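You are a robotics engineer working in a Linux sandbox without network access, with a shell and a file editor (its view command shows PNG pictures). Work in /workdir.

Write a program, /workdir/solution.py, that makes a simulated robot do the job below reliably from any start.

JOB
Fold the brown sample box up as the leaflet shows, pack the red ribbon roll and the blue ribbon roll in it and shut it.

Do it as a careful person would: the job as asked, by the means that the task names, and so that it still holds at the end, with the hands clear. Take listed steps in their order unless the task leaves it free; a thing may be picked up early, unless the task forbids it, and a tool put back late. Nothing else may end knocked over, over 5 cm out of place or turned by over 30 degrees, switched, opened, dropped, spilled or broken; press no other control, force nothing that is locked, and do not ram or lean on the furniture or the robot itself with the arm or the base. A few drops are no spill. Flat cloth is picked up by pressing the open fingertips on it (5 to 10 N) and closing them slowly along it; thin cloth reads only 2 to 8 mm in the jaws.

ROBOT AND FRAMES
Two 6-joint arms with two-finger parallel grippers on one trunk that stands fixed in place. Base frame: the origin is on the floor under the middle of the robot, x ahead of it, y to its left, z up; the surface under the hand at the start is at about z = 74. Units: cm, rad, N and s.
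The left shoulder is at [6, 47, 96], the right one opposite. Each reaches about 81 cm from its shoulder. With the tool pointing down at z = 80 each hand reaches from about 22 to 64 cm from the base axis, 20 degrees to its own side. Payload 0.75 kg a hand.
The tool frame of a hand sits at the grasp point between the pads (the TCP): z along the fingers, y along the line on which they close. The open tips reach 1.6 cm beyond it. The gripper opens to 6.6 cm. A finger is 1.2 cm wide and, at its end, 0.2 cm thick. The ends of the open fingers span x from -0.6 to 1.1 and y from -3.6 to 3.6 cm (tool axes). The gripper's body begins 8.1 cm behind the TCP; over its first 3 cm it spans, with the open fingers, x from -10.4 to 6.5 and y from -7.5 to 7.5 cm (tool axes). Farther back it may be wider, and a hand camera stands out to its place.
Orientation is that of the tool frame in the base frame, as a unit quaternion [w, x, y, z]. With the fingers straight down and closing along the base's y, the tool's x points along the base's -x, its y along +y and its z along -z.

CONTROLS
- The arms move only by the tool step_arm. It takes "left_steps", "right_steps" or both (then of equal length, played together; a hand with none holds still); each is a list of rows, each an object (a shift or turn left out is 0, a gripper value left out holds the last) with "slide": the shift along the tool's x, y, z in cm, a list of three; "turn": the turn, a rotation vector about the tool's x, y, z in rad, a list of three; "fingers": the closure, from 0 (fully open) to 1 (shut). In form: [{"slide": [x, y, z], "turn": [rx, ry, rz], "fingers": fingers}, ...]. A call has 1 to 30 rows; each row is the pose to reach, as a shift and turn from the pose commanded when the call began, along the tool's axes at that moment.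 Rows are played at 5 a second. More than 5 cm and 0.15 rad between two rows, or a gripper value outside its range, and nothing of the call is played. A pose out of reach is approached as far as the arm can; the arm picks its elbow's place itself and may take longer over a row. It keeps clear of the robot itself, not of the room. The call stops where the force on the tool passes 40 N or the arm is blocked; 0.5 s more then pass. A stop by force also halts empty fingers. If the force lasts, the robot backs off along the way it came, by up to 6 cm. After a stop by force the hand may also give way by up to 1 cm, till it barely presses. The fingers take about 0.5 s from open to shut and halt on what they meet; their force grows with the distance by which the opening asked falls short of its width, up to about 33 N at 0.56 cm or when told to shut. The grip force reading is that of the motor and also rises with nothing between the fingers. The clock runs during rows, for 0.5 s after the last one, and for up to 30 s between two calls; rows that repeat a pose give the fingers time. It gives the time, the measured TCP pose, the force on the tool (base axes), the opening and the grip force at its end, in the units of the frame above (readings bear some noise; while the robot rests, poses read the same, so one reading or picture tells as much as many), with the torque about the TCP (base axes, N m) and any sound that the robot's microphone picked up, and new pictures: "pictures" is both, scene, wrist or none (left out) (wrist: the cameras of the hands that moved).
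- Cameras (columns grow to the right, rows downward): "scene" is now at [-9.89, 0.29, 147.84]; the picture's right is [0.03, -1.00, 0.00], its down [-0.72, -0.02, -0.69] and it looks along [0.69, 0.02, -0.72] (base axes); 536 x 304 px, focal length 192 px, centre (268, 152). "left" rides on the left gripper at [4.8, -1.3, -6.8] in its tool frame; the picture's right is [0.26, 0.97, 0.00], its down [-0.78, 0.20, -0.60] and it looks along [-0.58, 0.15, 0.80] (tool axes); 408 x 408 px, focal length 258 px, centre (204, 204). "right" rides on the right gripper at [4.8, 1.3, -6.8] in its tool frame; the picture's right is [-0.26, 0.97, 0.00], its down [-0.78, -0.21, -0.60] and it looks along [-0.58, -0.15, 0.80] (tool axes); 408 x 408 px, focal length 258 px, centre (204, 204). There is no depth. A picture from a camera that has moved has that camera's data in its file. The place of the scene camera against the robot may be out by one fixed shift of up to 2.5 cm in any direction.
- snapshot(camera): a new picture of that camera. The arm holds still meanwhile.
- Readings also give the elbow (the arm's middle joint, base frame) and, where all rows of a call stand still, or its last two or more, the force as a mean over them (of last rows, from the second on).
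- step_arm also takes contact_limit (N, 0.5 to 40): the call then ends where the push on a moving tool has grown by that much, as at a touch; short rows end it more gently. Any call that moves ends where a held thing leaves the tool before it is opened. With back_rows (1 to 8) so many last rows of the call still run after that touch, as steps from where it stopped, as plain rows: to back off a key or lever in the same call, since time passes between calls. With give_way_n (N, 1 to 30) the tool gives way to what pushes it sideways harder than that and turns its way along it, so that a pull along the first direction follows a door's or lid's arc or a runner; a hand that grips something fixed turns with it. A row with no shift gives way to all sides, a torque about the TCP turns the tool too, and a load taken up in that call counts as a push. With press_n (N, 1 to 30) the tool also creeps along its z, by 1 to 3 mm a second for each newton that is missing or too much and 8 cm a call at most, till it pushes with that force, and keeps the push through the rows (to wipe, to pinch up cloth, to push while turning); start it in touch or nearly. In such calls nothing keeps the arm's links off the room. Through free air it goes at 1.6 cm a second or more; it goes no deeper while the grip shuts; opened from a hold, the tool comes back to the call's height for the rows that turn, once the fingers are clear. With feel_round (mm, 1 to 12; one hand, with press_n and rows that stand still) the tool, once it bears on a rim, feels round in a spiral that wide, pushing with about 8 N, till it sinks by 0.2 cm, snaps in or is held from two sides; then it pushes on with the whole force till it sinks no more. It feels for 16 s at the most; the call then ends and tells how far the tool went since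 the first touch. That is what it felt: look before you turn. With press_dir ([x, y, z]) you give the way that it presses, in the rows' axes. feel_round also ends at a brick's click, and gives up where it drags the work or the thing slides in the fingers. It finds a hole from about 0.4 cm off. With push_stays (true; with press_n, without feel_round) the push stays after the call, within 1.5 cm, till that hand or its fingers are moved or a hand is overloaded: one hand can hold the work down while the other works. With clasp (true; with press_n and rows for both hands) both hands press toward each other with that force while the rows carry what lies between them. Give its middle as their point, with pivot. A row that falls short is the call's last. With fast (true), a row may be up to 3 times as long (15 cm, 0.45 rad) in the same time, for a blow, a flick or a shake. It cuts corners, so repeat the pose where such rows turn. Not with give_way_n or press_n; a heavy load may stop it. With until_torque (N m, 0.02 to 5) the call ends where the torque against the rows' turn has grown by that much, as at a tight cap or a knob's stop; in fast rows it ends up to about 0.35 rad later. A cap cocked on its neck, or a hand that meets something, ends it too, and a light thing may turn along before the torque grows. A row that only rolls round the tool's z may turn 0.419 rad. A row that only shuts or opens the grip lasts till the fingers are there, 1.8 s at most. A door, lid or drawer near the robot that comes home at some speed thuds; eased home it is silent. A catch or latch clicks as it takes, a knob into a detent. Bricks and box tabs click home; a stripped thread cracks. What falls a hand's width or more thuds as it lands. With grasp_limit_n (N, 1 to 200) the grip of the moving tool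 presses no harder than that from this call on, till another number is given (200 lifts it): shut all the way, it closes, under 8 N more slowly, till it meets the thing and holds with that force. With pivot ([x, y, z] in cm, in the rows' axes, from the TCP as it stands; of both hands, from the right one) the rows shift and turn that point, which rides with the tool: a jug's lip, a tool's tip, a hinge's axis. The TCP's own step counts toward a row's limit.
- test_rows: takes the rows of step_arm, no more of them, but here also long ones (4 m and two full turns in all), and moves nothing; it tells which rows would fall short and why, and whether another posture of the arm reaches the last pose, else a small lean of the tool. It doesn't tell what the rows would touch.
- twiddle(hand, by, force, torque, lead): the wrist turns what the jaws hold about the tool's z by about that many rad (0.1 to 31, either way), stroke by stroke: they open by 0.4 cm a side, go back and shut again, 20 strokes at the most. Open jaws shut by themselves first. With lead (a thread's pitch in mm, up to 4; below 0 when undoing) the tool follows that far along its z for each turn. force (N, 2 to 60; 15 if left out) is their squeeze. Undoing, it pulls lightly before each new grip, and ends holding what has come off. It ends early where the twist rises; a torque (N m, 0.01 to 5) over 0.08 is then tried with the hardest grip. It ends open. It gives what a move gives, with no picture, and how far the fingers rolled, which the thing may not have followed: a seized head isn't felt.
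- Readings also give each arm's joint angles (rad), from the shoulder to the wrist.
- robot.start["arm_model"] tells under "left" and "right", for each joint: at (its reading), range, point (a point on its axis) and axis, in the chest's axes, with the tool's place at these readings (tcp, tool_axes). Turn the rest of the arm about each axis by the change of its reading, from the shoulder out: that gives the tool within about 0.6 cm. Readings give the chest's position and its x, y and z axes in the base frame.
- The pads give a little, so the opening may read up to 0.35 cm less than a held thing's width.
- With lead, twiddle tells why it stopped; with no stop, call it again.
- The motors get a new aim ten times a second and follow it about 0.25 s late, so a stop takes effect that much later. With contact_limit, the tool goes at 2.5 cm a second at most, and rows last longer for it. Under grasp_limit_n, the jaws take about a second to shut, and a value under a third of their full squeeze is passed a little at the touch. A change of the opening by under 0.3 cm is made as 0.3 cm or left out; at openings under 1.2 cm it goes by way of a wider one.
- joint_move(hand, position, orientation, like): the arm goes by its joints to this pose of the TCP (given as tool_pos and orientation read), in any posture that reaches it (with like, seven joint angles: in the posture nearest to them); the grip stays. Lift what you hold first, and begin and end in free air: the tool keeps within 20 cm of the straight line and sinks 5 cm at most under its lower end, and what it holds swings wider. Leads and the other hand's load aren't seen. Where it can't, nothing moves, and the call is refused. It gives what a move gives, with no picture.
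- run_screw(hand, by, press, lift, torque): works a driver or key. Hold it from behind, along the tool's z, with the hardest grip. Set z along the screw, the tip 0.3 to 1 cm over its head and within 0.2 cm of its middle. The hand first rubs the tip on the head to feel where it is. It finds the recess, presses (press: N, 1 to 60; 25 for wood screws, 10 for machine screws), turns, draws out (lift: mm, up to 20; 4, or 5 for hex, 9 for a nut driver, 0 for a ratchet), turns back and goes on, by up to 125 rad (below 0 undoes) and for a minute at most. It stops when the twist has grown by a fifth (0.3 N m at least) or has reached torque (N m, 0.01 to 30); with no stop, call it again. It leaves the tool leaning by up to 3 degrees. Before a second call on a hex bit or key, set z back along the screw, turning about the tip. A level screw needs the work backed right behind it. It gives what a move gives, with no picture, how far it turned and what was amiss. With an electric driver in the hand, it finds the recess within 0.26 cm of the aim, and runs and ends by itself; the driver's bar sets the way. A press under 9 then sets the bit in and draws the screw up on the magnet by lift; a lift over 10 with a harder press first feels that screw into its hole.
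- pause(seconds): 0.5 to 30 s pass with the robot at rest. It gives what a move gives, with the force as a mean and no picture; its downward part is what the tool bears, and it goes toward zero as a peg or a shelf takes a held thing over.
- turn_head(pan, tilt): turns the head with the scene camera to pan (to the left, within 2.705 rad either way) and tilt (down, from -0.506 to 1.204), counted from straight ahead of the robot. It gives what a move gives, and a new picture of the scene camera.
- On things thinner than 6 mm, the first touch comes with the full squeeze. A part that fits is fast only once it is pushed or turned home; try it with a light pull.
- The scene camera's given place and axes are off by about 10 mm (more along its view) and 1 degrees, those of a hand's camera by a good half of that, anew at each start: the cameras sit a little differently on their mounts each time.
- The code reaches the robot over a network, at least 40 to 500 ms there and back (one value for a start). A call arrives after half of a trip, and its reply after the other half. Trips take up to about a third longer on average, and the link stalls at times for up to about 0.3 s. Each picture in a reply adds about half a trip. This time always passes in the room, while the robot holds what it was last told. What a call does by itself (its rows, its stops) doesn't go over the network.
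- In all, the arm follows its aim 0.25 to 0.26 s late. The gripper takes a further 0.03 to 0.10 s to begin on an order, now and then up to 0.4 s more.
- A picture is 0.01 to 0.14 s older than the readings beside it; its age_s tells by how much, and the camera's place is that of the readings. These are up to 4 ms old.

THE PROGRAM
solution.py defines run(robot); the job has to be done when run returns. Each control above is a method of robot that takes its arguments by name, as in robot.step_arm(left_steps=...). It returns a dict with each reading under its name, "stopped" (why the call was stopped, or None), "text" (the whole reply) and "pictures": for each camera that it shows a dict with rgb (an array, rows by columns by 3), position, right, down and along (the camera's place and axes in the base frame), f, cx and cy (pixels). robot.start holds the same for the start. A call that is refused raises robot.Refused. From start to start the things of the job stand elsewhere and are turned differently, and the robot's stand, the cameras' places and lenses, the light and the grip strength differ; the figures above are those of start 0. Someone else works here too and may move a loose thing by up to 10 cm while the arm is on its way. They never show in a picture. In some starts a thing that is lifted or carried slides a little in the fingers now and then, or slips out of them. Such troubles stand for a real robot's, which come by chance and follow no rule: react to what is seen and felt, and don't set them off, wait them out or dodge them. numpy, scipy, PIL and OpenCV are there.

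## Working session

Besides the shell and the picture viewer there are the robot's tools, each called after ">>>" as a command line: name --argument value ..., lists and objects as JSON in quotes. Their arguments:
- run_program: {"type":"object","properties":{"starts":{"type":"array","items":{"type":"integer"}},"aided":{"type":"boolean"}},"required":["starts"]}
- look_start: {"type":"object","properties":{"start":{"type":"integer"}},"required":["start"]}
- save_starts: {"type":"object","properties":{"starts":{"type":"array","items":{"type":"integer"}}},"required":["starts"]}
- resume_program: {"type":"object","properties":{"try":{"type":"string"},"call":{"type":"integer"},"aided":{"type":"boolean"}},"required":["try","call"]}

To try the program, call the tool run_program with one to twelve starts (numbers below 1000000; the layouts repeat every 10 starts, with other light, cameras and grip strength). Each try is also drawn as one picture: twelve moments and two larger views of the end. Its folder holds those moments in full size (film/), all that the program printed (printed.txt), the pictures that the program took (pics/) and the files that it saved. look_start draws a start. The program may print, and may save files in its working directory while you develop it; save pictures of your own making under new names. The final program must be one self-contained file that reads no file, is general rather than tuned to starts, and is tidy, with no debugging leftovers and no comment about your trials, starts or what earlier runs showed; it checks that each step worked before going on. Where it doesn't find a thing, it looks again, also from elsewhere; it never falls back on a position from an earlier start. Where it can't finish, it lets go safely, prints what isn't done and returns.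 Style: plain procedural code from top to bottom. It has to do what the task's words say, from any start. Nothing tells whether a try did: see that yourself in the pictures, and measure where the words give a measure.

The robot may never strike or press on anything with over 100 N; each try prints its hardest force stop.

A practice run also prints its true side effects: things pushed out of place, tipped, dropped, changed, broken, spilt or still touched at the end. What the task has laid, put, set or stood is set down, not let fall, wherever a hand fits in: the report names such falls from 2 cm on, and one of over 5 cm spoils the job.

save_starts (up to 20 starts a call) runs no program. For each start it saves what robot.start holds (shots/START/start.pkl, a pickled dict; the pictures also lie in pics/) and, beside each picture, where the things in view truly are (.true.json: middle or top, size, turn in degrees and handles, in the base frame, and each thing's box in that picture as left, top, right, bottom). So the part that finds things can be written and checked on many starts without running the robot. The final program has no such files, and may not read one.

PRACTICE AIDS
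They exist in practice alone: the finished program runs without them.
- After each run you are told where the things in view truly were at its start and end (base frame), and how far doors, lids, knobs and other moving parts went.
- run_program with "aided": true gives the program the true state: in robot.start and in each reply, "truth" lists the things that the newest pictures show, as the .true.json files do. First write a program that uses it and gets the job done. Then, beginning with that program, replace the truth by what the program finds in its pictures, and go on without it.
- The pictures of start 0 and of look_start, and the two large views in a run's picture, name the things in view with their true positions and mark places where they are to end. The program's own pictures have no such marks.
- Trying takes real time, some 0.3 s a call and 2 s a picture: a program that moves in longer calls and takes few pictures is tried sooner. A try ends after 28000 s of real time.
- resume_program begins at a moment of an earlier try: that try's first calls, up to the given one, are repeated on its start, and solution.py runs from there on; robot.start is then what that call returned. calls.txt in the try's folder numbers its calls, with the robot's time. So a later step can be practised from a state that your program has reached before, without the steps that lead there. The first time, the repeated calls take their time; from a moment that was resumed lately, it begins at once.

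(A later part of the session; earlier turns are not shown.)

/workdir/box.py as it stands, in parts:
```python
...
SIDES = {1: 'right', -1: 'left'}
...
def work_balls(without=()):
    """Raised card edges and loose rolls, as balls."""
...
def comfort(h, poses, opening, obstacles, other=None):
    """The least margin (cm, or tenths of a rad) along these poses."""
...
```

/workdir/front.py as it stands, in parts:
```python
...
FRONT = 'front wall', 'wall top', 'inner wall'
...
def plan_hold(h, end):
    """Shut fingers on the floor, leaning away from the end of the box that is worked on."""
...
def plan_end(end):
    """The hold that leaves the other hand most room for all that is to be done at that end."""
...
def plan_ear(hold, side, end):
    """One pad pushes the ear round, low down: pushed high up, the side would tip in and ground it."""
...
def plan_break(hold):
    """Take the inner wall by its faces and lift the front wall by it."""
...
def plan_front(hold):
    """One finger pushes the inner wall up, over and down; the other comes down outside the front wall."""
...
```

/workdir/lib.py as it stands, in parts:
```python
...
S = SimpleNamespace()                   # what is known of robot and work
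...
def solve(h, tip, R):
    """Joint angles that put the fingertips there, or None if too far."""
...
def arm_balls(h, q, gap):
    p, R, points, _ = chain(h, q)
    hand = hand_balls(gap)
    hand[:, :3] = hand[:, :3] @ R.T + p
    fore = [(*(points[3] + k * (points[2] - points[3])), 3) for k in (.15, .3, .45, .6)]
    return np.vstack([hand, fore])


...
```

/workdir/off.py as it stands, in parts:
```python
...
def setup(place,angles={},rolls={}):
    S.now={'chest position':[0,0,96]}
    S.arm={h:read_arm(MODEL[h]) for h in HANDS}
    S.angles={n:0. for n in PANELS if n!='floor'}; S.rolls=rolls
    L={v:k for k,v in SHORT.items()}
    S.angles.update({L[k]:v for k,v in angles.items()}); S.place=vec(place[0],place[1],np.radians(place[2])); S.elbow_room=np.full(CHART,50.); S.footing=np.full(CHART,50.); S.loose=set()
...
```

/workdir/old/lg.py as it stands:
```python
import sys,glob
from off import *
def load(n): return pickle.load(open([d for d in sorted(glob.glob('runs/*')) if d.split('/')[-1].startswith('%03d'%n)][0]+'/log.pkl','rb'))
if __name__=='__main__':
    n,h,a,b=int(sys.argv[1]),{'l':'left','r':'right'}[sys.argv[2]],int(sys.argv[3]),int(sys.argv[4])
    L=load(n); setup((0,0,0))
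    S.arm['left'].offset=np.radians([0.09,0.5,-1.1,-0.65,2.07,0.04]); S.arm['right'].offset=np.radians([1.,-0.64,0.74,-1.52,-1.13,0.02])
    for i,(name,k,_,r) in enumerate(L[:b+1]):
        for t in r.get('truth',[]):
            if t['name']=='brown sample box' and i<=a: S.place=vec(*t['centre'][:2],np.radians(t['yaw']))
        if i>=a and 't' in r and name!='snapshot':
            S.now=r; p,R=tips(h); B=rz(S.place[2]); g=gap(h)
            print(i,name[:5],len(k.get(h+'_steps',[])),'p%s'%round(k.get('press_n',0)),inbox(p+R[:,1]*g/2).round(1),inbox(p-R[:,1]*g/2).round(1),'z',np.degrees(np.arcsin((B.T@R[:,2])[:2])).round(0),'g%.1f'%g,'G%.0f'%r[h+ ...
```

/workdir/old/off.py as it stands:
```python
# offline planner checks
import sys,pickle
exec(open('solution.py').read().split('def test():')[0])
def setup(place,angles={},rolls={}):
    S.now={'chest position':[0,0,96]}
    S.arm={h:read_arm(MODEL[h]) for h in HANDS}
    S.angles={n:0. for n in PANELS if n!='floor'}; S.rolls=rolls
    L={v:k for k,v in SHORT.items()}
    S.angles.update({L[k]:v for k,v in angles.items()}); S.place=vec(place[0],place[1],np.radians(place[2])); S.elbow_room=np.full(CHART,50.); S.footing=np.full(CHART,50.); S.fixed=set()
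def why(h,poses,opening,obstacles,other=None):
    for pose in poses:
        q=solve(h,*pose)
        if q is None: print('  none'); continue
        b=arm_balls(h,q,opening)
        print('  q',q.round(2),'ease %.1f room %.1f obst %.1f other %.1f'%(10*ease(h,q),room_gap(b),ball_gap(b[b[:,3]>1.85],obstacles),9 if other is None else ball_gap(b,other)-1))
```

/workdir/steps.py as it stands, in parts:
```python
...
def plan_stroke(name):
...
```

```bash
cd /workdir && cat off.py; cat lg.py; cat lg2.py; nproc
```

```text
# offline planner checks
import sys,pickle
exec(open('solution.py').read().split('def test():')[0])
MODEL={'left': {'at': [0.52255, -0.24312, 0.0, 1.9628, 0.00017, 1.4392, 0.51924], 'range': [[-3.05433, 3.05433], [-1.81514, 1.22173], [0.0, 0.0], [0.03491, 3.10669], [-3.05433, 3.05433], [-1.8326, 2.19911], [-3.05433, 3.05433]], 'point': [[6.0, 47.0, -4.8], [6.0, 47.0, 0.0], [6.0, 47.0, 0.0], [4.75, 47.72, 30.55], [21.89, 37.85, 27.59], [30.46, 32.91, 26.1], [30.3, 33.0, 15.63]], 'axis': [[0.0, 0.0, -1.0], [0.4992, 0.8665, 0.0], [0.0, 0.0, 0.0], [0.4992, 0.8665, 0.0], [-0.8569, 0.4936, 0.1483], [0.4991, 0.8665, -0.0002], [0.015, -0.0084, 0.9999]], 'slides': [False, False, False, False, False, False, False], 'tcp': [30.17, 33.08, 6.13], 'tool_axes': [[-0.9999, 0.0025, 0.0142], [0.0026, 1.0, 0.0084], [-0.0142, 0.0084, -0.9999]]}, 'right': {'at': [-0.36739, 0.10577, 0.0, 1.87797, -0.00052, 1.18525, -0.36477], 'range': [[-3.05433, 3.05433], [-1.81514, 1.22173], [0.0, 0.0], [0.03491, 3.10669], [-3.05433, 3.05433], [-1.8326, 2.19911], [-3.05433, 3.05433]], 'point': [[6.0, -47.0, -4.81], [6.0, -47.0, 0.0], [6.0, -47.0, 0.0], [14.48, -50.26, 29.2], [31.58, -56.84, 21.18], [40.13, -60.13, 17.16], [39.86, -60.04, 6.69]], 'axis': [[0.0, 0.0, 1.0], [0.3591, 0.9333, 0.0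], [0.0, 0.0, 0.0], [0.3591, 0.9333, 0.0], [0.8548, -0.329, -0.4013], [0.3589, 0.9334, -0.0005], [-0.0258, 0.0094, -0.9996]], 'slides': [False, False, False, False, False, False, False], 'tcp': [39.62, -59.95, -2.8], 'tool_axes': [[-0.9997, 0.0031, 0.025], [0.0033, 1.0, 0.0093], [-0.025, 0.0094, -0.9996]]}}
def setup(place,angles={},rolls={}):
    S.now={'chest position':[0,0,96]}
    S.arm={h:read_arm(MODEL[h]) for h in HANDS}
    S.angles={n:0. for n in PANELS if n!='floor'}; S.rolls=rolls
    L={v:k for k,v in SHORT.items()}
    S.angles.update({L[k]:v for k,v in angles.items()}); S.place=vec(place[0],place[1],np.radians(place[2])); S.elbow_room=np.full(CHART,50.); S.footing=np.full(CHART,50.); S.loose=set()
def state(d,n):
    restore(d,n)
def why(h,poses,opening,obstacles,other=None):
    for pose in poses:
        q=solve(h,*pose)
        if q is None: print('  none'); continue
        b=arm_balls(h,q,opening)
        print('  q',q.round(2),'ease %.1f room %.1f obst %.1f other %.1f'%(10*ease(h,q),room_gap(b),ball_gap(b[b[:,3]>1.85],obstacles),9 if other is None else ball_gap(b,other)-1))
import sys,glob
from off import *
def folder(tag):
    a,*b=tag.split('_'); return [d for d in sorted(glob.glob('runs/%03d_*'%int(a))) if not b or d.endswith('start'+b[0])][0].split('/')[-1]
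def load(d): return pickle.load(open('runs/%s/log.pkl'%d,'rb'))
def last_state(d,a):
    ns=sorted(int(f.split('_')[-1][:-4]) for f in glob.glob('runs/%s/st_*.pkl'%d)); n=max([n for n in ns if n<=a] or ns[:1]); restore(d,n); return n
if __name__=='__main__':
    d=folder(sys.argv[1]); a,b=int(sys.argv[2]),int(sys.argv[3]); last_state(d,a)
    for i,name,k,r in load(d):
        if a<i<=b and 't' in r and name in('step_arm','joint_move'):
            h=k.get('hand') or ('left' if 'left_steps' in k else 'right')
            S.now=r; p,R=tips(h); B=rz(S.place[2]); g=gap(h)
            print(i,h[0],len(k.get(h+'_steps',[])),'p%s'%round(k.get('press_n',0)),*([inbox(p).round(1)] if g<.3 else [inbox(p+R[:,1]*g/2).round(1),inbox(p-R[:,1]*g/2).round(1)]),'z',np.degrees(np.arcsin((B.T@R[:,2])[:2])).round(0),'g%.1f'%g,'F',(B.T@vec(*r[h+'_force'])).round(0),*(['M',(B.T@vec(*r[h+'_moment']))[:2].round(2)] if len(sys.argv)>4 else []),'STOP' if r.get('stopped') else '')
from lg import *
# compact stroke view: outer-inner height (mm, along roll), gap, moment, inner x
d=folder(sys.argv[1]); L=load(d)
lines=[l.split() for l in open('runs/%s/dev.txt'%d)]
for j,l in enumerate(lines):
    if l[1]=='stroke':
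        name=' '.join(x for x in l[2:] if not x.isdigit()); rest=lines[j+1:]
        a=int(l[0])
        if rest[0][1]=='drag': a=int(rest[1][0]); rest=rest[2:]
        e=[x for x in rest if x[1]=='look'][0]; b=int(e[0])
        if len(sys.argv)>2 and str(a) not in sys.argv[2:]: continue
        last_state(d,a); crease,out,axis=crease_of('wall top' if name=='inner wall' else name); row=[]
        for i,n,k,r in L:
            if a<i<=b and n=='step_arm' and k.get('press_n',0)>20:
                h='left' if 'left_steps' in k else 'right'; S.now=r; p,R=tips(h); g=gap(h); c=R[:,1]*np.sign(R[:,1]@out)
                row.append('%.1f|%.1f|%.1f|%.1f'%((p-c*g/2-crease)@out,np.degrees(np.arcsin(c[2]/np.cross(axis,out)[2])),g,vec(*r[h+'_moment'])@axis))
        print(a,name,h,'was %.0f'%S.angles[name],'lean %.0f'%np.degrees(np.arcsin(R[:,2]@axis)),'->',*[x for x in e if x.split('=')[0]==SHORT[name]]); print('   ',*row)
2
```

```bash
cd /workdir && python lg.py 069_start7 62 74 m | cut -c1-220; python lg.py 069_start1 176 195 m | cut -c1-220
```

```text
Traceback (most recent call last):
  File "/workdir/lg.py", line 9, in <module>
    d=folder(sys.argv[1]); a,b=int(sys.argv[2]),int(sys.argv[3]); last_state(d,a)
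  File "/workdir/lg.py", line 4, in folder
    a,*b=tag.split('_'); return [d for d in sorted(glob.glob('runs/%03d_*'%int(a))) if not b or d.endswith('start'+b[0])][0].split('/')[-1]
                                ~~~~~~~~~~~~~~~~~~~~~~~~~~~~~~~~~~~~~~~~~~~~~~~~~~~~~~~~~~~~~~~~~~~~~~~~~~~~~~~~~~~~~~~~~^^^
IndexError: list index out of range
Traceback (most recent call last):
  File "/workdir/lg.py", line 9, in <module>
    d=folder(sys.argv[1]); a,b=int(sys.argv[2]),int(sys.argv[3]); last_state(d,a)
  File "/workdir/lg.py", line 4, in folder
    a,*b=tag.split('_'); return [d for d in sorted(glob.glob('runs/%03d_*'%int(a))) if not b or d.endswith('start'+b[0])][0].split('/')[-1]
                                ~~~~~~~~~~~~~~~~~~~~~~~~~~~~~~~~~~~~~~~~~~~~~~~~~~~~~~~~~~~~~~~~~~~~~~~~~~~~~~~~~~~~~~~~~^^^
IndexError: list index out of range
```

```bash
cd /workdir && python lg.py 69_7 62 74 m | cut -c1-220; python lg.py 69_1 176 195 m | cut -c1-220; python lg2.py 69_1 61 171 202 228; python lg2.py 69_7 100 161 224
```

```text
64 l 6 p0 [-12.7  -2.4   0.4] [-6.1 -2.5  1. ] z [ 5. 20.] g6.6 F [ 2. -5.  2.] M [0.01 0.02] 
65 l 8 p6 [-12.8  -2.5   0.2] [-6.3 -2.5  0.8] z [ 5. 20.] g6.5 F [  5. -11.   7.] M [-0.08  0.28] 
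66 l 4 p14 [-12.8  -2.3   0.3] [-6.3 -2.3  0.8] z [ 5. 21.] g6.5 F [ 0. -1. 15.] M [-0.39  0.45] 
67 l 4 p23 [-12.9  -2.3   0.3] [-6.4 -2.3  0.8] z [ 4. 22.] g6.5 F [ 3. -5. 22.] M [-0.49  0.61] 
68 l 2 p23 [-12.9  -2.4   0.2] [-6.4 -2.4  0.7] z [ 4. 22.] g6.5 F [ 3. -7. 23.] M [-0.53  0.63] 
69 l 2 p23 [-12.9  -2.4   0.2] [-6.4 -2.4  0.6] z [ 4. 22.] g6.5 F [ 2. -7. 22.] M [-0.49  0.59] 
70 l 2 p23 [-12.8  -2.3   0.3] [-6.4 -2.4  0.6] z [ 3. 22.] g6.5 F [ 3. -8. 24.] M [-0.48  0.62] 
71 l 2 p23 [-12.9  -2.3   0.3] [-6.4 -2.4  0.6] z [ 3. 22.] g6.5 F [ 4. -8. 25.] M [-0.52  0.4 ] 
72 l 2 p23 [-13.1  -2.1   0.3] [-6.5 -2.1  0.5] z [ 2. 23.] g6.6 F [ 0. -1. 21.] M [-0.22 -0.81] 
73 l 7 p23 [-12.6  -2.    0.3] [-7.1 -2.   0.5] z [ 2. 23.] g5.5 F [ 1. -4.  1.] M [ 0.08 -0.09] STOP
74 l 3 p0 [-13.1  -2.    0.4] [-6.5 -2.   0.6] z [ 2. 23.] g6.6 F [-2.  3.  1.] M [-0.12  0.01] 
177 l 4 p14 [-12.9   0.1   0.3] [-6.4  0.1  0.8] z [ 5. 21.] g6.5 F [ 1. -1. 16.] M [-0.49  0.22] 
178 l 4 p23 [-12.8   0.1   0.2] [-6.5  0.1  0.7] z [ 4. 22.] g6.4 F [ 3. -6. 23.] M [-0.5   0.28] 
179 l 2 p23 [-12.9   0.1   0.3] [-6.5  0.1  0.7] z [ 3. 21.] g6.4 F [ 4. -7. 23.] M [-0.45  0.3 ] 
180 l 2 p23 [-13.    0.1   0.3] [-6.6  0.   0.7] z [ 3. 22.] g6.4 F [ 5. -7. 24.] M [-0.56  0.32] 
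181 l 2 p23 [-12.9   0.1   0.2] [-6.5  0.1  0.5] z [ 3. 22.] g6.4 F [ 4. -7. 24.] M [-0.43  0.29] 
182 l 2 p23 [-12.9   0.1   0.2] [-6.5  0.1  0.5] z [ 2. 22.] g6.4 F [ 5. -8. 24.] M [-0.56  0.04] 
183 l 2 p23 [-13.2   0.2   0.2] [-6.6  0.2  0.4] z [ 2. 22.] g6.6 F [-0. -3. 23.] M [-0.34 -1.  ] 
184 l 7 p23 [-12.8   0.4   0.5] [-7.8  0.5  0.5] z [-0. 23.] g5.0 F [-0. -2. 16.] M [-0.   -0.45] 
185 l 4 p23 [-12.8   0.3   0.5] [-8.1  0.5  0.4] z [-1. 24.] g4.7 F [-9.  4. 22.] M [-0.23 -0.68] 
186 l 4 p23 [-12.8   0.3   0.6] [-8.1  0.5  0.5] z [-2. 25.] g4.7 F [-12.   6.  22.] M [-0.2  -0.68] 
187 l 4 p23 [-12.7   0.3   0.7] [-8.   0.5  0.5] z [-3. 25.] g4.7 F [-14.   7.  23.] M [-0.15 -0.77] 
188 l 4 p23 [-12.6   0.1   0.7] [-7.9  0.4  0.5] z [-4. 26.] g4.7 F [-17.   9.  24.] M [-0.15 -0.72] 
189 l 4 p23 [-12.3  -0.    0.6] [-7.6  0.3  0.4] z [-4. 26.] g4.7 F [-18.   8.  26.] M [-0.14 -0.78] 
190 l 4 p23 [-12.   -0.1   0.7] [-7.3  0.3  0.5] z [-4. 26.] g4.7 F [-20.   9.  26.] M [-0.15 -0.72] 
191 l 9 p23 [-11.6  -0.1   1.8] [-7.1  0.3  0.5] z [-17.  26.] g4.7 F [-16.   4.  30.] M [-0.28 -0.9 ] 
192 l 9 p23 [-10.8  -0.1   2.9] [-6.7  0.5  0.6] z [-29.  24.] g4.7 F [-10.   2.  26.] M [ 0.04 -0.37] 
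193 l 5 p23 [-10.1  -0.1   3.4] [-6.5  0.5  0.5] z [-37.  23.] g4.7 F [-10.  -3.  28.] M [-0.03 -0.28] 
194 l 11 p23 [-10.1  -0.1   3.5] [-6.5  0.5  0.6] z [-38.  23.] g4.7 F [ 3. -3.  3.] M [-0.02 -0.19] STOP
195 l 3 p0 [-11.1  -0.3   4.4] [-6.4  0.5  0.6] z [-38.  23.] g6.1 F [ 1. -5.  6.] M [-0.06 -0.13] 
171 left side left was 0 lean 23 -> LS=16/16
    -1.1|-4.5|6.4|0.3 -1.1|-3.6|6.4|0.3 -1.0|-3.2|6.4|0.3 -1.1|-2.7|6.4|0.3 -1.1|-2.3|6.4|0.0 -1.0|-1.7|6.6|-1.0 0.2|-0.3|5.0|-0.4 0.5|0.8|4.7|-0.7 0.5|1.3|4.7|-0.7 0.4|1.8|4.7|-0.8 0.3|2.1|4.7|-0.7 0.0|2.3|4.7|-0.8 -0.3|2.7|4.7|-0.7 -0.5|16.0|4.7|-0.9 -0.9|29.1|4.7|-0.4 -1.1|37.6|4.7|-0.3 -1.1|37.8|4.7|-0.2
202 left side left was 16 lean 13 -> LS=25/24
    -1.0|1.7|6.6|-1.1 0.1|3.3|4.6|-0.2 0.1|3.8|4.6|-0.6 0.1|4.3|4.5|-0.6 -0.2|4.5|4.5|-0.6 -0.4|4.6|4.5|-0.6 -0.7|18.2|4.5|-0.5 -1.0|31.7|4.5|-0.2 -1.4|36.4|4.4|0.0 -1.4|36.4|4.4|-0.1
228 left side left was 25 lean 13 -> LS=33/35
    -1.3|1.8|6.6|-0.9 -0.1|3.1|4.2|-0.1 -0.0|3.8|4.1|-0.6 -0.1|4.4|4.1|-0.3 -0.2|4.4|4.1|-0.5 -0.5|4.4|4.1|-0.6 -0.6|18.2|4.0|-0.5 -1.0|31.8|4.0|-0.2 -1.3|35.9|4.0|-0.1 -1.4|35.9|4.0|-0.2
100 left side left was 1 lean 25 -> LS=17/18
    -1.0|-4.5|6.5|0.6 -1.0|-4.1|6.4|0.6 -1.1|-3.5|6.4|0.6 -1.1|-2.9|6.4|0.6 -1.0|-2.5|6.4|0.3 -1.0|-1.9|6.6|-0.7 0.2|-1.4|4.7|-0.5 0.4|-1.1|4.5|-0.7 0.4|-0.8|4.5|-0.7 0.4|-0.5|4.5|-0.7 0.3|-0.3|4.5|-0.7 0.4|-0.1|4.5|-0.6 0.1|-0.2|4.5|-0.6 -0.0|-0.2|4.5|-0.6 -1.7|12.1|4.5|-0.7 -3.0|24.4|4.5|-0.5 -3.6|36.5|4.5|-0.3 -3.6|36.7|4.5|-0.3
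161 left side left was 27 lean 42 -> LS=58
    -1.1|1.9|6.5|-0.7 0.2|2.6|3.9|-0.3 0.3|2.9|3.9|-0.6 0.3|3.3|3.9|-0.6 0.1|2.7|0.9|-0.3 0.1|2.8|1.0|-0.1 0.3|3.1|0.9|-0.2 0.5|3.8|0.9|-0.3 0.5|3.7|0.9|-0.2 0.6|4.4|0.9|-0.2 0.8|4.7|0.9|-0.2 1.3|17.2|0.8|-0.2 1.3|30.9|0.8|-0.2 1.4|35.7|0.9|-1.2 1.4|35.7|0.9|-1.2
224 right side left was 0 lean -21 -> RS=15/17
    -0.6|-4.6|6.5|0.7 -0.7|-4.6|6.5|0.7 -0.6|-3.7|6.5|0.7 -0.7|-3.1|6.5|0.7 -0.7|-2.5|6.5|0.7 -0.7|-2.4|6.5|0.7 -0.7|-1.7|6.6|-0.8 0.2|-1.5|4.7|-0.4 0.4|-1.4|4.5|-0.7 0.4|-1.0|4.5|-0.7 0.2|-0.9|4.4|-0.7 -0.1|-0.8|4.4|-0.6 -0.6|-0.9|4.4|-0.6 -1.8|11.5|4.4|-0.7 -1.8|25.1|4.4|-0.6 -1.9|36.4|4.4|-0.4 -1.9|36.4|4.4|-0.4
```

```bash
cd /workdir && cat > m1.py <<'EOF'
from off import *
import time
def table(title,f,angles,yaws=(165,180,195),xs=range(34,49,2),ys=range(-12,13,3)):
    print(title, ' y=',list(ys))
    for x in xs:
        row=[]
        for yaw in yaws:
            r=[]
            for y in ys:
                setup((x,y,yaw),angles); p=f(); r.append('%3d%s'%(round(10*max(p.score,-.9)),getattr(p,'h',' ')[0]))
            row.append(''.join(r))
        print(x,' | '.join(row))
if __name__=='__main__':
    t=time.time()
    table('far flat',lambda:plan_stroke('left side'),{'RS':80})
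    table('far standing',lambda:plan_stroke('left side'),{'RS':80,'LS':72})
    table('near standing',lambda:plan_stroke('right side'),{'RS':72,'LS':80})
    print(time.time()-t)
EOF
python m1.py
```

```text
far flat  y= [-12, -9, -6, -3, 0, 3, 6, 9, 12]
34  15r 15r 15r 15r 14r 13r 12r 15l 15l |  15r 15r 14r 14r 12r 14l 14l 15l 15l |  15r 15r 12l 13l 14l 15l 15l 15l 15l
36  15r 15r 15r 14r 14r 12r 12r 12l 15l |  15r 15r 14r 13r  8l 13l 14l 15l 15l |  15r 12r 12l 12l 14l 14l 15l 15l 15l
38  15r 15r 14r 14r 13r 12r  7r  7l 14l |  15r 14r 13r  6r  5r  6l 13l 14l 15l |  14r  7r  7l 12l 13l 14l 14l 15l 15l
40  15r 14r 14r 13r 12r  9r  7r  6l  9l |  14r 13r  9r  1r -5l  1l  9l 13l 14l |   9r  6r  7l  9l 12l 13l 14l 14l 15l
42  14r 14r 13r 12r 10r  5r -1r -2l  6l |  13r 10r -4r -3r -9l -3l -4l 10l 13l |   6r -2r -1l  5l 10l 12l 13l 14l 14l
44  14r 13r 12r 11r  3r  1r -9r -9l -4l |   8r -3r -7r -9r -9l -9l -7l -3l  8l |  -4r -9r -9l  1l  3l 11l 12l 13l 14l
46  13r 12r 11r  1r -8r -9r -9l -9l -9l |  -5r -9r -9r -9r -9l -9l -9l -9l -5l |  -9l -9l -9l -9l -8l  1l 11l 12l 13l
48   6r  7r  0r -8r -9r -9l -9l -9l -9l |  -8r -9r -9l -9l -9l -9l -9l -9l -8l |  -9l -9l -9l -9l -9l -8l  0l  7l  6l
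far standing  y= [-12, -9, -6, -3, 0, 3, 6, 9, 12]
34  -1r -1r -1r -1r -1r -1l -1l -1l -1l |  -1r -1r -1r -1r -2r -1l -1l -1l -1l |  -1r -1r -1r -1r -1l -1l -1l -1l -1l
36  -1r -1r -1r -1r -1r -2r -1l -1l -1l |  -1r -1r -1r -1r -2r -1l -1l -1l -1l |  -1r -1r -1r -2l -1l -1l -1l -1l -1l
38  -1r -1r -1r -1r -2r -2r -1l -1l -1l |  -1r -1r -1r -2r -2l -2l -1l -1l -1l |  -1r -1r -1r -2l -2l -1l -1l -1l -1l
40  -1r -1r -1r -2r -2r -3r -2l -1l -1l |  -1r -1r -1r -2r -3r -2l -1l -1l -1l |  -1r -1r -2r -3l -2l -2l -1l -1l -1l
42  -1r -1r -1r -2r -3r -4r -3l -2l -1l |  -1r -1r -2r -3r -5r -3l -2l -1l -1l |  -1r -2r -3r -4l -3l -2l -1l -1l -1l
44  -1r -1r -2r -2r -4r -5r -5l -4l -2l |  -1r -2r -3r -5r -7l -5l -3l -2l -1l |  -2r -4r -5r -5l -4l -2l -2l -1l -1l
46  -1r -2r -2r -3r -5r -7r -9r -5l -5l |  -2r -3r -3r -6r -9l -6l -3l -3l -2l |  -5r -5r -9l -7l -5l -3l -2l -2l -1l
48  -2r -2r -3r -5r -7r -8r -9l -9l -8l |  -3r -7r -7r -9r -9l -9l -7l -7l -3l |  -8r -9l -9l -8l -7l -5l -3l -2l -2l
near standing  y= [-12, -9, -6, -3, 0, 3, 6, 9, 12]
34  -1r -1r -1r -1r -2r -2r -1l -1l -1l |  -1r -1r -1r -1r -2r -1l -1l -1l -1l |  -1r -1r -1r -2l -2l -1l -1l -1l -1l
36  -1r -1r -1r -1r -2r -2r -2l -1l -1l |  -1r -1r -1r -2r -3l -2l -1l -1l -1l |  -1r -1r -2r -2l -2l -1l -1l -1l -1l
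38  -1r -1r -1r -2r -2r -3r -3l -2l -1l |  -1r -1r -2r -2r -4r -2l -2l -1l -1l |  -1r -2r -3r -3l -2l -2l -1l -1l -1l
40  -1r -1r -1r -2r -3r -4r -5r -2l -1l |  -1r -1r -2r -4r -5l -4l -2l -1l -1l |  -1r -2r -5l -4l -3l -2l -1l -1l -1l
42  -1r -1r -2r -2r -4r -5r -5l -4l -2l |  -1r -2r -3l -4l -5l -4r -3r -2l -1l |  -2r -4r -5l -5l -4l -2l -2l -1l -1l
44  -1r -2r -2r -3r -5r -5r -6r -6l -4l |  -2r -3r -5r -5l -5l -5r -5l -3l -2l |  -4r -6r -6l -5l -5l -3l -2l -2l -1l
46  -2r -2r -3r -4r -5r -5r -8r -6r -8l |  -3r -5r -5r -7r -4l -7l -5l -5l -3l |  -8r -6l -8l -5l -5l -4l -3l -2l -2l
48  -2r -3r -5r -5r -3r -7r -7r -6r -7r |  -5r -5r -9l -9r -9l -9l -9r -5l -5l |  -7l -6l -7l -7l -3l -5l -5l -3l -2l
26.109575986862183
```

```bash
cd /workdir && cat > m2.py <<'EOF'
from m1 import *
A={'RS':80,'LS':80,'IW':26}
B={**A,'LBE':78,'RBE':78}
C={'RS':90,'LS':90,'LBE':80,'RBE':80,'LFE':90,'RFE':90,'FW':90,'WT':90,'IW':90}
k=dict(xs=range(36,47,2),ys=range(-12,10,3))
if sys.argv[1]=='a':
    table('front end',lambda:plan_end(-1),B,**k)
    table('IW',lambda:plan_stroke('inner wall'),{'RS':80,'LS':80},**k)
    table('far wing',lambda:plan_stroke('left lid wing'),C,**k)
else:
    table('back end',lambda:plan_end(1),A,**k)
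    table('flap',lambda:plan_stroke('lid flap'),{**C,'LW':95,'RW':95},**k)
    table('lid',plan_lid,{**C,'LW':95,'RW':95,'FL':70},**k)
EOF
python m2.py a > /tmp/a.txt & python m2.py b > /tmp/b.txt; wait; cat /tmp/a.txt /tmp/b.txt
```

```text
front end  y= [-12, -9, -6, -3, 0, 3, 6, 9]
36  -2r -2r  0r  2r  3r  3r  0r -2r |  -1r  3r  2r  2r  2r  2r  2r  2r |  -3r -5r -3r -4r -1r -3r  0r -1r
38  -8r -2r -1r -2r  2r  4r  3r  2r |  -2r -1r  3r  2r  2r  2r  2r  2r |  -2r  0r -1r -2r -2r -1r -2r -2r
40  -9  -6r -1r -2r  0r  2r  4r  3r |   0r -1r -2r  3r  3r  2r  2r  2r |  -1r  0r -2r -2r -1r -2r -1r -2r
42  -9  -9l -6r  0r -2r  2r  2r  4r |  -1r -2r -2r -1r  3r  3r  2r  2r |  -2r -1r  1r -2r -2r -2r -1r -1r
44  -9  -9  -9l -8r -2r -2r  2r  2r |  -1r -1r -1r -2r  3r  2r  3r  8r |  -1r -2r  0r  0r -1r -1r -4r  7r
46  -9  -9  -9l -9l -9r -1r -1r  0r |  -5r -1r -1r -2r -2r  0r  2r  2r |  -9  -1r -1r  1r -2r -1r  7r  2r
IW  y= [-12, -9, -6, -3, 0, 3, 6, 9]
36  -9l -1l  6l 12l 14l 15l 15l 15l |   3r -9r -1l 10l 14l 15l 15l 15l |  12r  6r -5r -3l 10l 15l 15l 15l
38  -9l -4l  2l 12l 14l 15l 15l 15l |  -7r -9r -3l  6l 12l 14l 15l 15l |  12r  0r -5r -6l  9l 14l 15l 15l
40  -9l -8l -1l 11l 13l 14l 15l 15l |  -9r -9l -7l  1l 12l 14l 15l 15l |  12r -3r -9r -8l  4l 13l 15l 15l
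42  -9l -3l -1l  6l 12l 14l 14l 15l |  -8r -9l -9l -1l 10l 13l 15l 15l |   7r -3r -9r -9l -1l 12l 14l 15l
44  -4l -9l -2l  1l 12l 14l 13l 15l |  -9r -6l -9l -2l  5l 12l 14l 15l |   0r -5r -9r -9l -2l  7l 13l 15l
46  -9l -9l -8l -1l  8l 12l 12l 12l |  -9l -9l -9l -7l -1l 11l 13l 14l |  -3r -9r -9l -9l -8l  1l 12l 14l
far wing  y= [-12, -9, -6, -3, 0, 3, 6, 9]
36  14r 15r 15r 15r 15r 15r 15r 15r |  14r 14r 14r 15r 15r 15r 15r 15r |  13r 14r 14r 14r 14r 14r 13r  9r
38  14r 15r 15r 15r 15r 15r 15r 15r |  14r 14r 14r 15r 15r 15r 15r 15r |  13r 14r 14r 14r 14r  9r  9r  4r
40  14r 15r 15r 15r 15r 15r 15r 15r |  14r 14r 14r 15r 15r 15r 15r 15r |  12r 13r 14r 14r  9r  6r  1r -7r
42  15r 15r 15r 15r 15r 15r 15r 15r |  14r 14r 14r 15r 15r 15r 15r 14r |  12r 13r 12r 10r  6r -1r -9r -9l
44  15r 15r 15r 15r 15r 15r 15r 15r |  14r 14r 14r 15r 15r 15r 14r 10r |  12r  9r  5r  0r -9r -9l -9l -9l
46  15r 15r 15r 15r 15r 15r 15r 15r |  14r 14r 14r 15r 15r 14r  6r  6r |   5r -1r -9r -9l -9l -9l -9l -9l
back end  y= [-12, -9, -6, -3, 0, 3, 6, 9]
36  -2l -1l  3l  6l  6l  6l  6l  6l |  10l 10l 10l 10l 11l 13l 13l 13l |  14l 14l 14l 14l 14l 13l 13l 10l
38   0l  3l  6l 10l 10l 10l 10l 10l |  14l 14l 14l 13l 13l 13l 14l 13l |  14l 14l 14l 14l 13l 13l 10l  4l
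40  10l 10l 10l 10l 10l 10l 10l 10l |  14l 14l 14l 14l 13l 13l 14l 13l |  14l 14l 14l 13l 13l 10l  4l -6l
42  14l 13l 10l 12l 13l 11l 10l 12l |  14l 14l 14l 14l 13l 13l 13l 12l |  14l 13l 13l 12l 10l  3l -6l -9l
44  10l 13l 10l 13l 13l 13l 13l 13l |  14l 14l 14l 13l 13l 13l 12l 10l |  13l 13l 10l  9l  2l -8l -9l -9 
46   6l 12l 13l 13l 13l 13l 13l 14l |  14l 14l 14l 13l 13l 12l 10l  5l |  11l 10l  6l -1l -9l -9l -9l -9 
flap  y= [-12, -9, -6, -3, 0, 3, 6, 9]
36  14r 14r 14r 14r 15r 15r 15r 15r |  15r 15r 15r 15r 15r 15r 15r 15r |  15r 15r 15r 15r 15r 15r 15r 15r
38  14r 15r 15r 15r 15r 15r 15r 15r |  15r 15r 15r 15r 15r 15r 15r 15r |  15r 15r 15r 15r 15r 15r 15r 14r
40  15r 15r 15r 15r 15r 15r 15r 15r |  15r 15r 15r 15r 15r 15r 15r 15r |  15r 15r 15r 15r 15r 15r 15r 14r
42  15r 15r 15r 15r 15r 15r 15r 15r |  15r 15r 15r 15r 15r 15r 15r 14r |  15r 15r 15r 15r 15r 15r 14r 14r
44  15r 15r 15r 15r 15r 15r 15r 14r |  15r 15r 15r 15r 15r 15r 15r 14r |  15r 15r 15r 15r 15r 14r 14r 12r
46  15r 15r 15r 15r 15r 15r 15r 14r |  15r 15r 15r 15r 15r 15r 14r 12r |  15r 15r 15r 15r 15r 14r 11r  8r
lid  y= [-12, -9, -6, -3, 0, 3, 6, 9]
36   9l 10l 14l 14l 14l 14l 14l 14l |   8l 14l 14l 14l 14l 14l 14l 14l |  10l 12l 13l 13l 13l 14l 14l 14l
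38   8l 12l 14l 14l 14l 14l 14l 14l |   8l 11l 14l 14l 14l 14l 14l 14l |   5l 13l 13l 13l 14l 14l 14l 14l
40   4l 12l 11l 14l 14l 14l 14l 13l |   4l  8l 14l 14l 14l 14l 14l 13l |   5l 10l 13l 13l 14l 14l 14l 14l
42   0l  8l 12l 14l 14l 14l 14l 14l |   4l  8l 12l 14l 14l 14l 14l  8l |   4l  8l 14l 14l 14l 14l 14l 14l
44   0l  7l 12l 12l 14l 14l 14l 12l |   0l  8l 11l 14l 14l 14l 13l  9l |  -9   5l 10l 14l 14l 14l 14l 12l
46  -9   0l  8l 12l 13l 14l 14l 12l |  -9   4l  9l 12l 14l 14l 13l  9l |  -9   4l  8l 14l 14l 14l 14l 11l
```

```bash
cd /workdir && cat > m3.py <<'EOF'
from m1 import *
B={'RS':80,'LS':80,'IW':26,'LBE':78,'RBE':78}
for pl in [(40,0,180),(38,-7,180),(40,6,180),(44,6,180),(40,0,190),(40,0,170),(38,-7,170)]:
    setup(pl,B); h=plan_hold('right',-1); f=plan_front(h)
    e=[plan_ear(h,s,-1).score for s in SIDES]; b=plan_break(h)
    ob=work_balls(FRONT)
    print(pl,'hold %.1f'%h.ease,'ears',np.round(e,1),'break %.1f'%b.score,'roll %.1f'%comfort(f.h,f.poses,2,ob,h.balls),'seat %.1f'%f.seat.score)
    if pl in[(40,0,180),(38,-7,180)]:
        why(f.h,f.poses,2,ob,h.balls); print(' break'); why(b.h,b.poses,3,ob,h.balls); print(' clasp, seat'); why(f.h,[f.seat.clasp],1.5,ob); why('right',[f.seat.pose],0,ob,arm_balls(f.h,solve(f.h,*f.seat.clasp),1.5))
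print(S.arm['left'].limits)
EOF
python m3.py
```

```text
(40, 0, 180) hold 1.0 ears [1.2 1.4] break 1.5 roll 0.3 seat 1.5
  q [ 0.37  0.77  1.82  1.18  0.88 -0.65] ease 4.5 room 0.7 obst 7.0 other 19.1
  q [ 0.39  0.72  1.82  1.16  0.89 -0.59] ease 5.0 room 2.7 obst 7.1 other 17.5
  q [ 0.43  0.62  1.8   1.11  0.91 -0.44] ease 6.0 room 7.0 obst 8.7 other 14.3
  q [ 0.54  0.65  1.7   1.1   0.88 -0.32] ease 5.7 room 7.9 obst 6.3 other 9.3
  q [ 0.58  0.69  1.63  1.03  0.85 -0.21] ease 5.3 room 7.4 obst 5.4 other 7.8
  q [ 0.62  0.72  1.57  0.88  0.84 -0.04] ease 5.1 room 6.8 obst 4.8 other 7.6
  q [0.66 0.74 1.49 0.67 0.86 0.18] ease 4.8 room 6.7 obst 4.5 other 5.9
  q [0.71 0.78 1.38 0.43 0.96 0.43] ease 4.4 room 7.1 obst 4.6 other 3.8
  q [0.76 0.84 1.23 0.25 1.12 0.64] ease 3.8 room 7.8 obst 5.0 other 1.7
  q [0.8  0.91 1.08 0.13 1.27 0.75] ease 3.1 room 8.1 obst 4.9 other 0.3
 break
  q [ 0.41  0.66  1.98  1.51  0.78 -0.9 ] ease 5.6 room 2.6 obst 8.3 other 16.6
  q [ 0.53  0.53  1.9   0.98  0.62 -0.27] ease 4.2 room 7.5 obst 8.6 other 13.9
  q [0.61 0.5  1.8  0.62 0.67 0.15] ease 4.7 room 10.4 obst 9.6 other 11.5
  q [0.72 0.54 1.6  0.26 0.84 0.56] ease 6.4 room 13.1 obst 10.4 other 8.3
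  q [0.8  0.62 1.41 0.12 1.01 0.74] ease 5.6 room 14.2 obst 11.0 other 5.3
  q [0.77 0.6  1.49 0.06 1.   0.74] ease 5.9 room 13.1 obst 9.8 other 6.4
 clasp, seat
  q [ 1.08  0.65  1.68 -0.71  0.69  1.6 ] ease 4.9 room 6.4 obst 2.2 other 9.0
  q [ 0.76  1.03  1.18  1.67  0.74 -0.53] ease 1.9 room 2.8 obst 1.6 other 1.9
(38, -7, 180) hold 1.0 ears [1.1 1.4] break 1.5 roll 0.3 seat 1.5
  q [ 0.54  0.79  1.76  1.27  0.8  -0.57] ease 4.3 room 0.7 obst 7.0 other 19.1
  q [ 0.56  0.75  1.75  1.24  0.81 -0.49] ease 4.8 room 2.7 obst 7.1 other 17.5
  q [ 0.6   0.66  1.72  1.15  0.83 -0.33] ease 5.6 room 7.0 obst 8.7 other 14.3
  q [ 0.69  0.71  1.58  1.11  0.81 -0.18] ease 5.1 room 7.9 obst 6.3 other 9.3
  q [ 0.73  0.76  1.49  1.01  0.8  -0.05] ease 4.7 room 7.4 obst 5.4 other 7.8
  q [0.76 0.79 1.41 0.84 0.81 0.14] ease 4.3 room 6.8 obst 4.8 other 7.6
  q [0.79 0.83 1.31 0.63 0.87 0.37] ease 3.9 room 6.7 obst 4.5 other 5.9
  q [0.83 0.89 1.15 0.4  1.02 0.61] ease 3.3 room 7.1 obst 4.6 other 3.9
  q [0.88 0.99 0.93 0.24 1.23 0.78] ease 2.3 room 7.8 obst 5.0 other 1.8
  q [0.91 1.11 0.7  0.14 1.45 0.88] ease 1.1 room 8.1 obst 4.9 other 0.3
 break
  q [ 0.59  0.69  1.92  1.63  0.69 -0.84] ease 4.9 room 2.6 obst 8.3 other 16.6
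  q [ 0.7   0.58  1.8   0.94  0.56 -0.07] ease 3.6 room 7.5 obst 8.6 other 13.9
  q [0.77 0.57 1.66 0.54 0.66 0.37] ease 4.6 room 10.4 obst 9.6 other 11.5
  q [0.85 0.64 1.41 0.22 0.9  0.74] ease 5.5 room 13.1 obst 10.4 other 8.3
  q [0.92 0.75 1.16 0.09 1.12 0.88] ease 4.3 room 14.2 obst 11.0 other 5.3
  q [0.9  0.73 1.26 0.05 1.1  0.87] ease 4.8 room 13.1 obst 9.8 other 6.4
 clasp, seat
  q [ 1.18  0.79  1.39 -0.61  0.86  1.56] ease 4.3 room 6.0 obst 2.2 other 9.0
  q [ 0.68  0.87  1.54  1.81  0.83 -0.8 ] ease 3.5 room 2.8 obst 1.6 other 1.9
(40, 6, 180) hold 1.2 ears [1.2 1.3] break 1.5 roll 0.3 seat 1.5
(44, 6, 180) hold 1.0 ears [1.4 1.4] break 1.5 roll 0.3 seat 0.3
(40, 0, 190) hold 1.3 ears [0.7 1. ] break 1.5 roll -0.1 seat 1.4
(40, 0, 170) hold 1.3 ears [1.2 1.3] break 1.5 roll 0.3 seat 1.5
(38, -7, 170) hold 1.3 ears [1.  1.2] break 1.5 roll -0.0 seat 1.5
[[-3.05  3.05]
 [-1.82  1.22]
 [ 0.03  3.11]
 [-3.05  3.05]
 [-1.83  2.2 ]
 [-3.05  3.05]]
```

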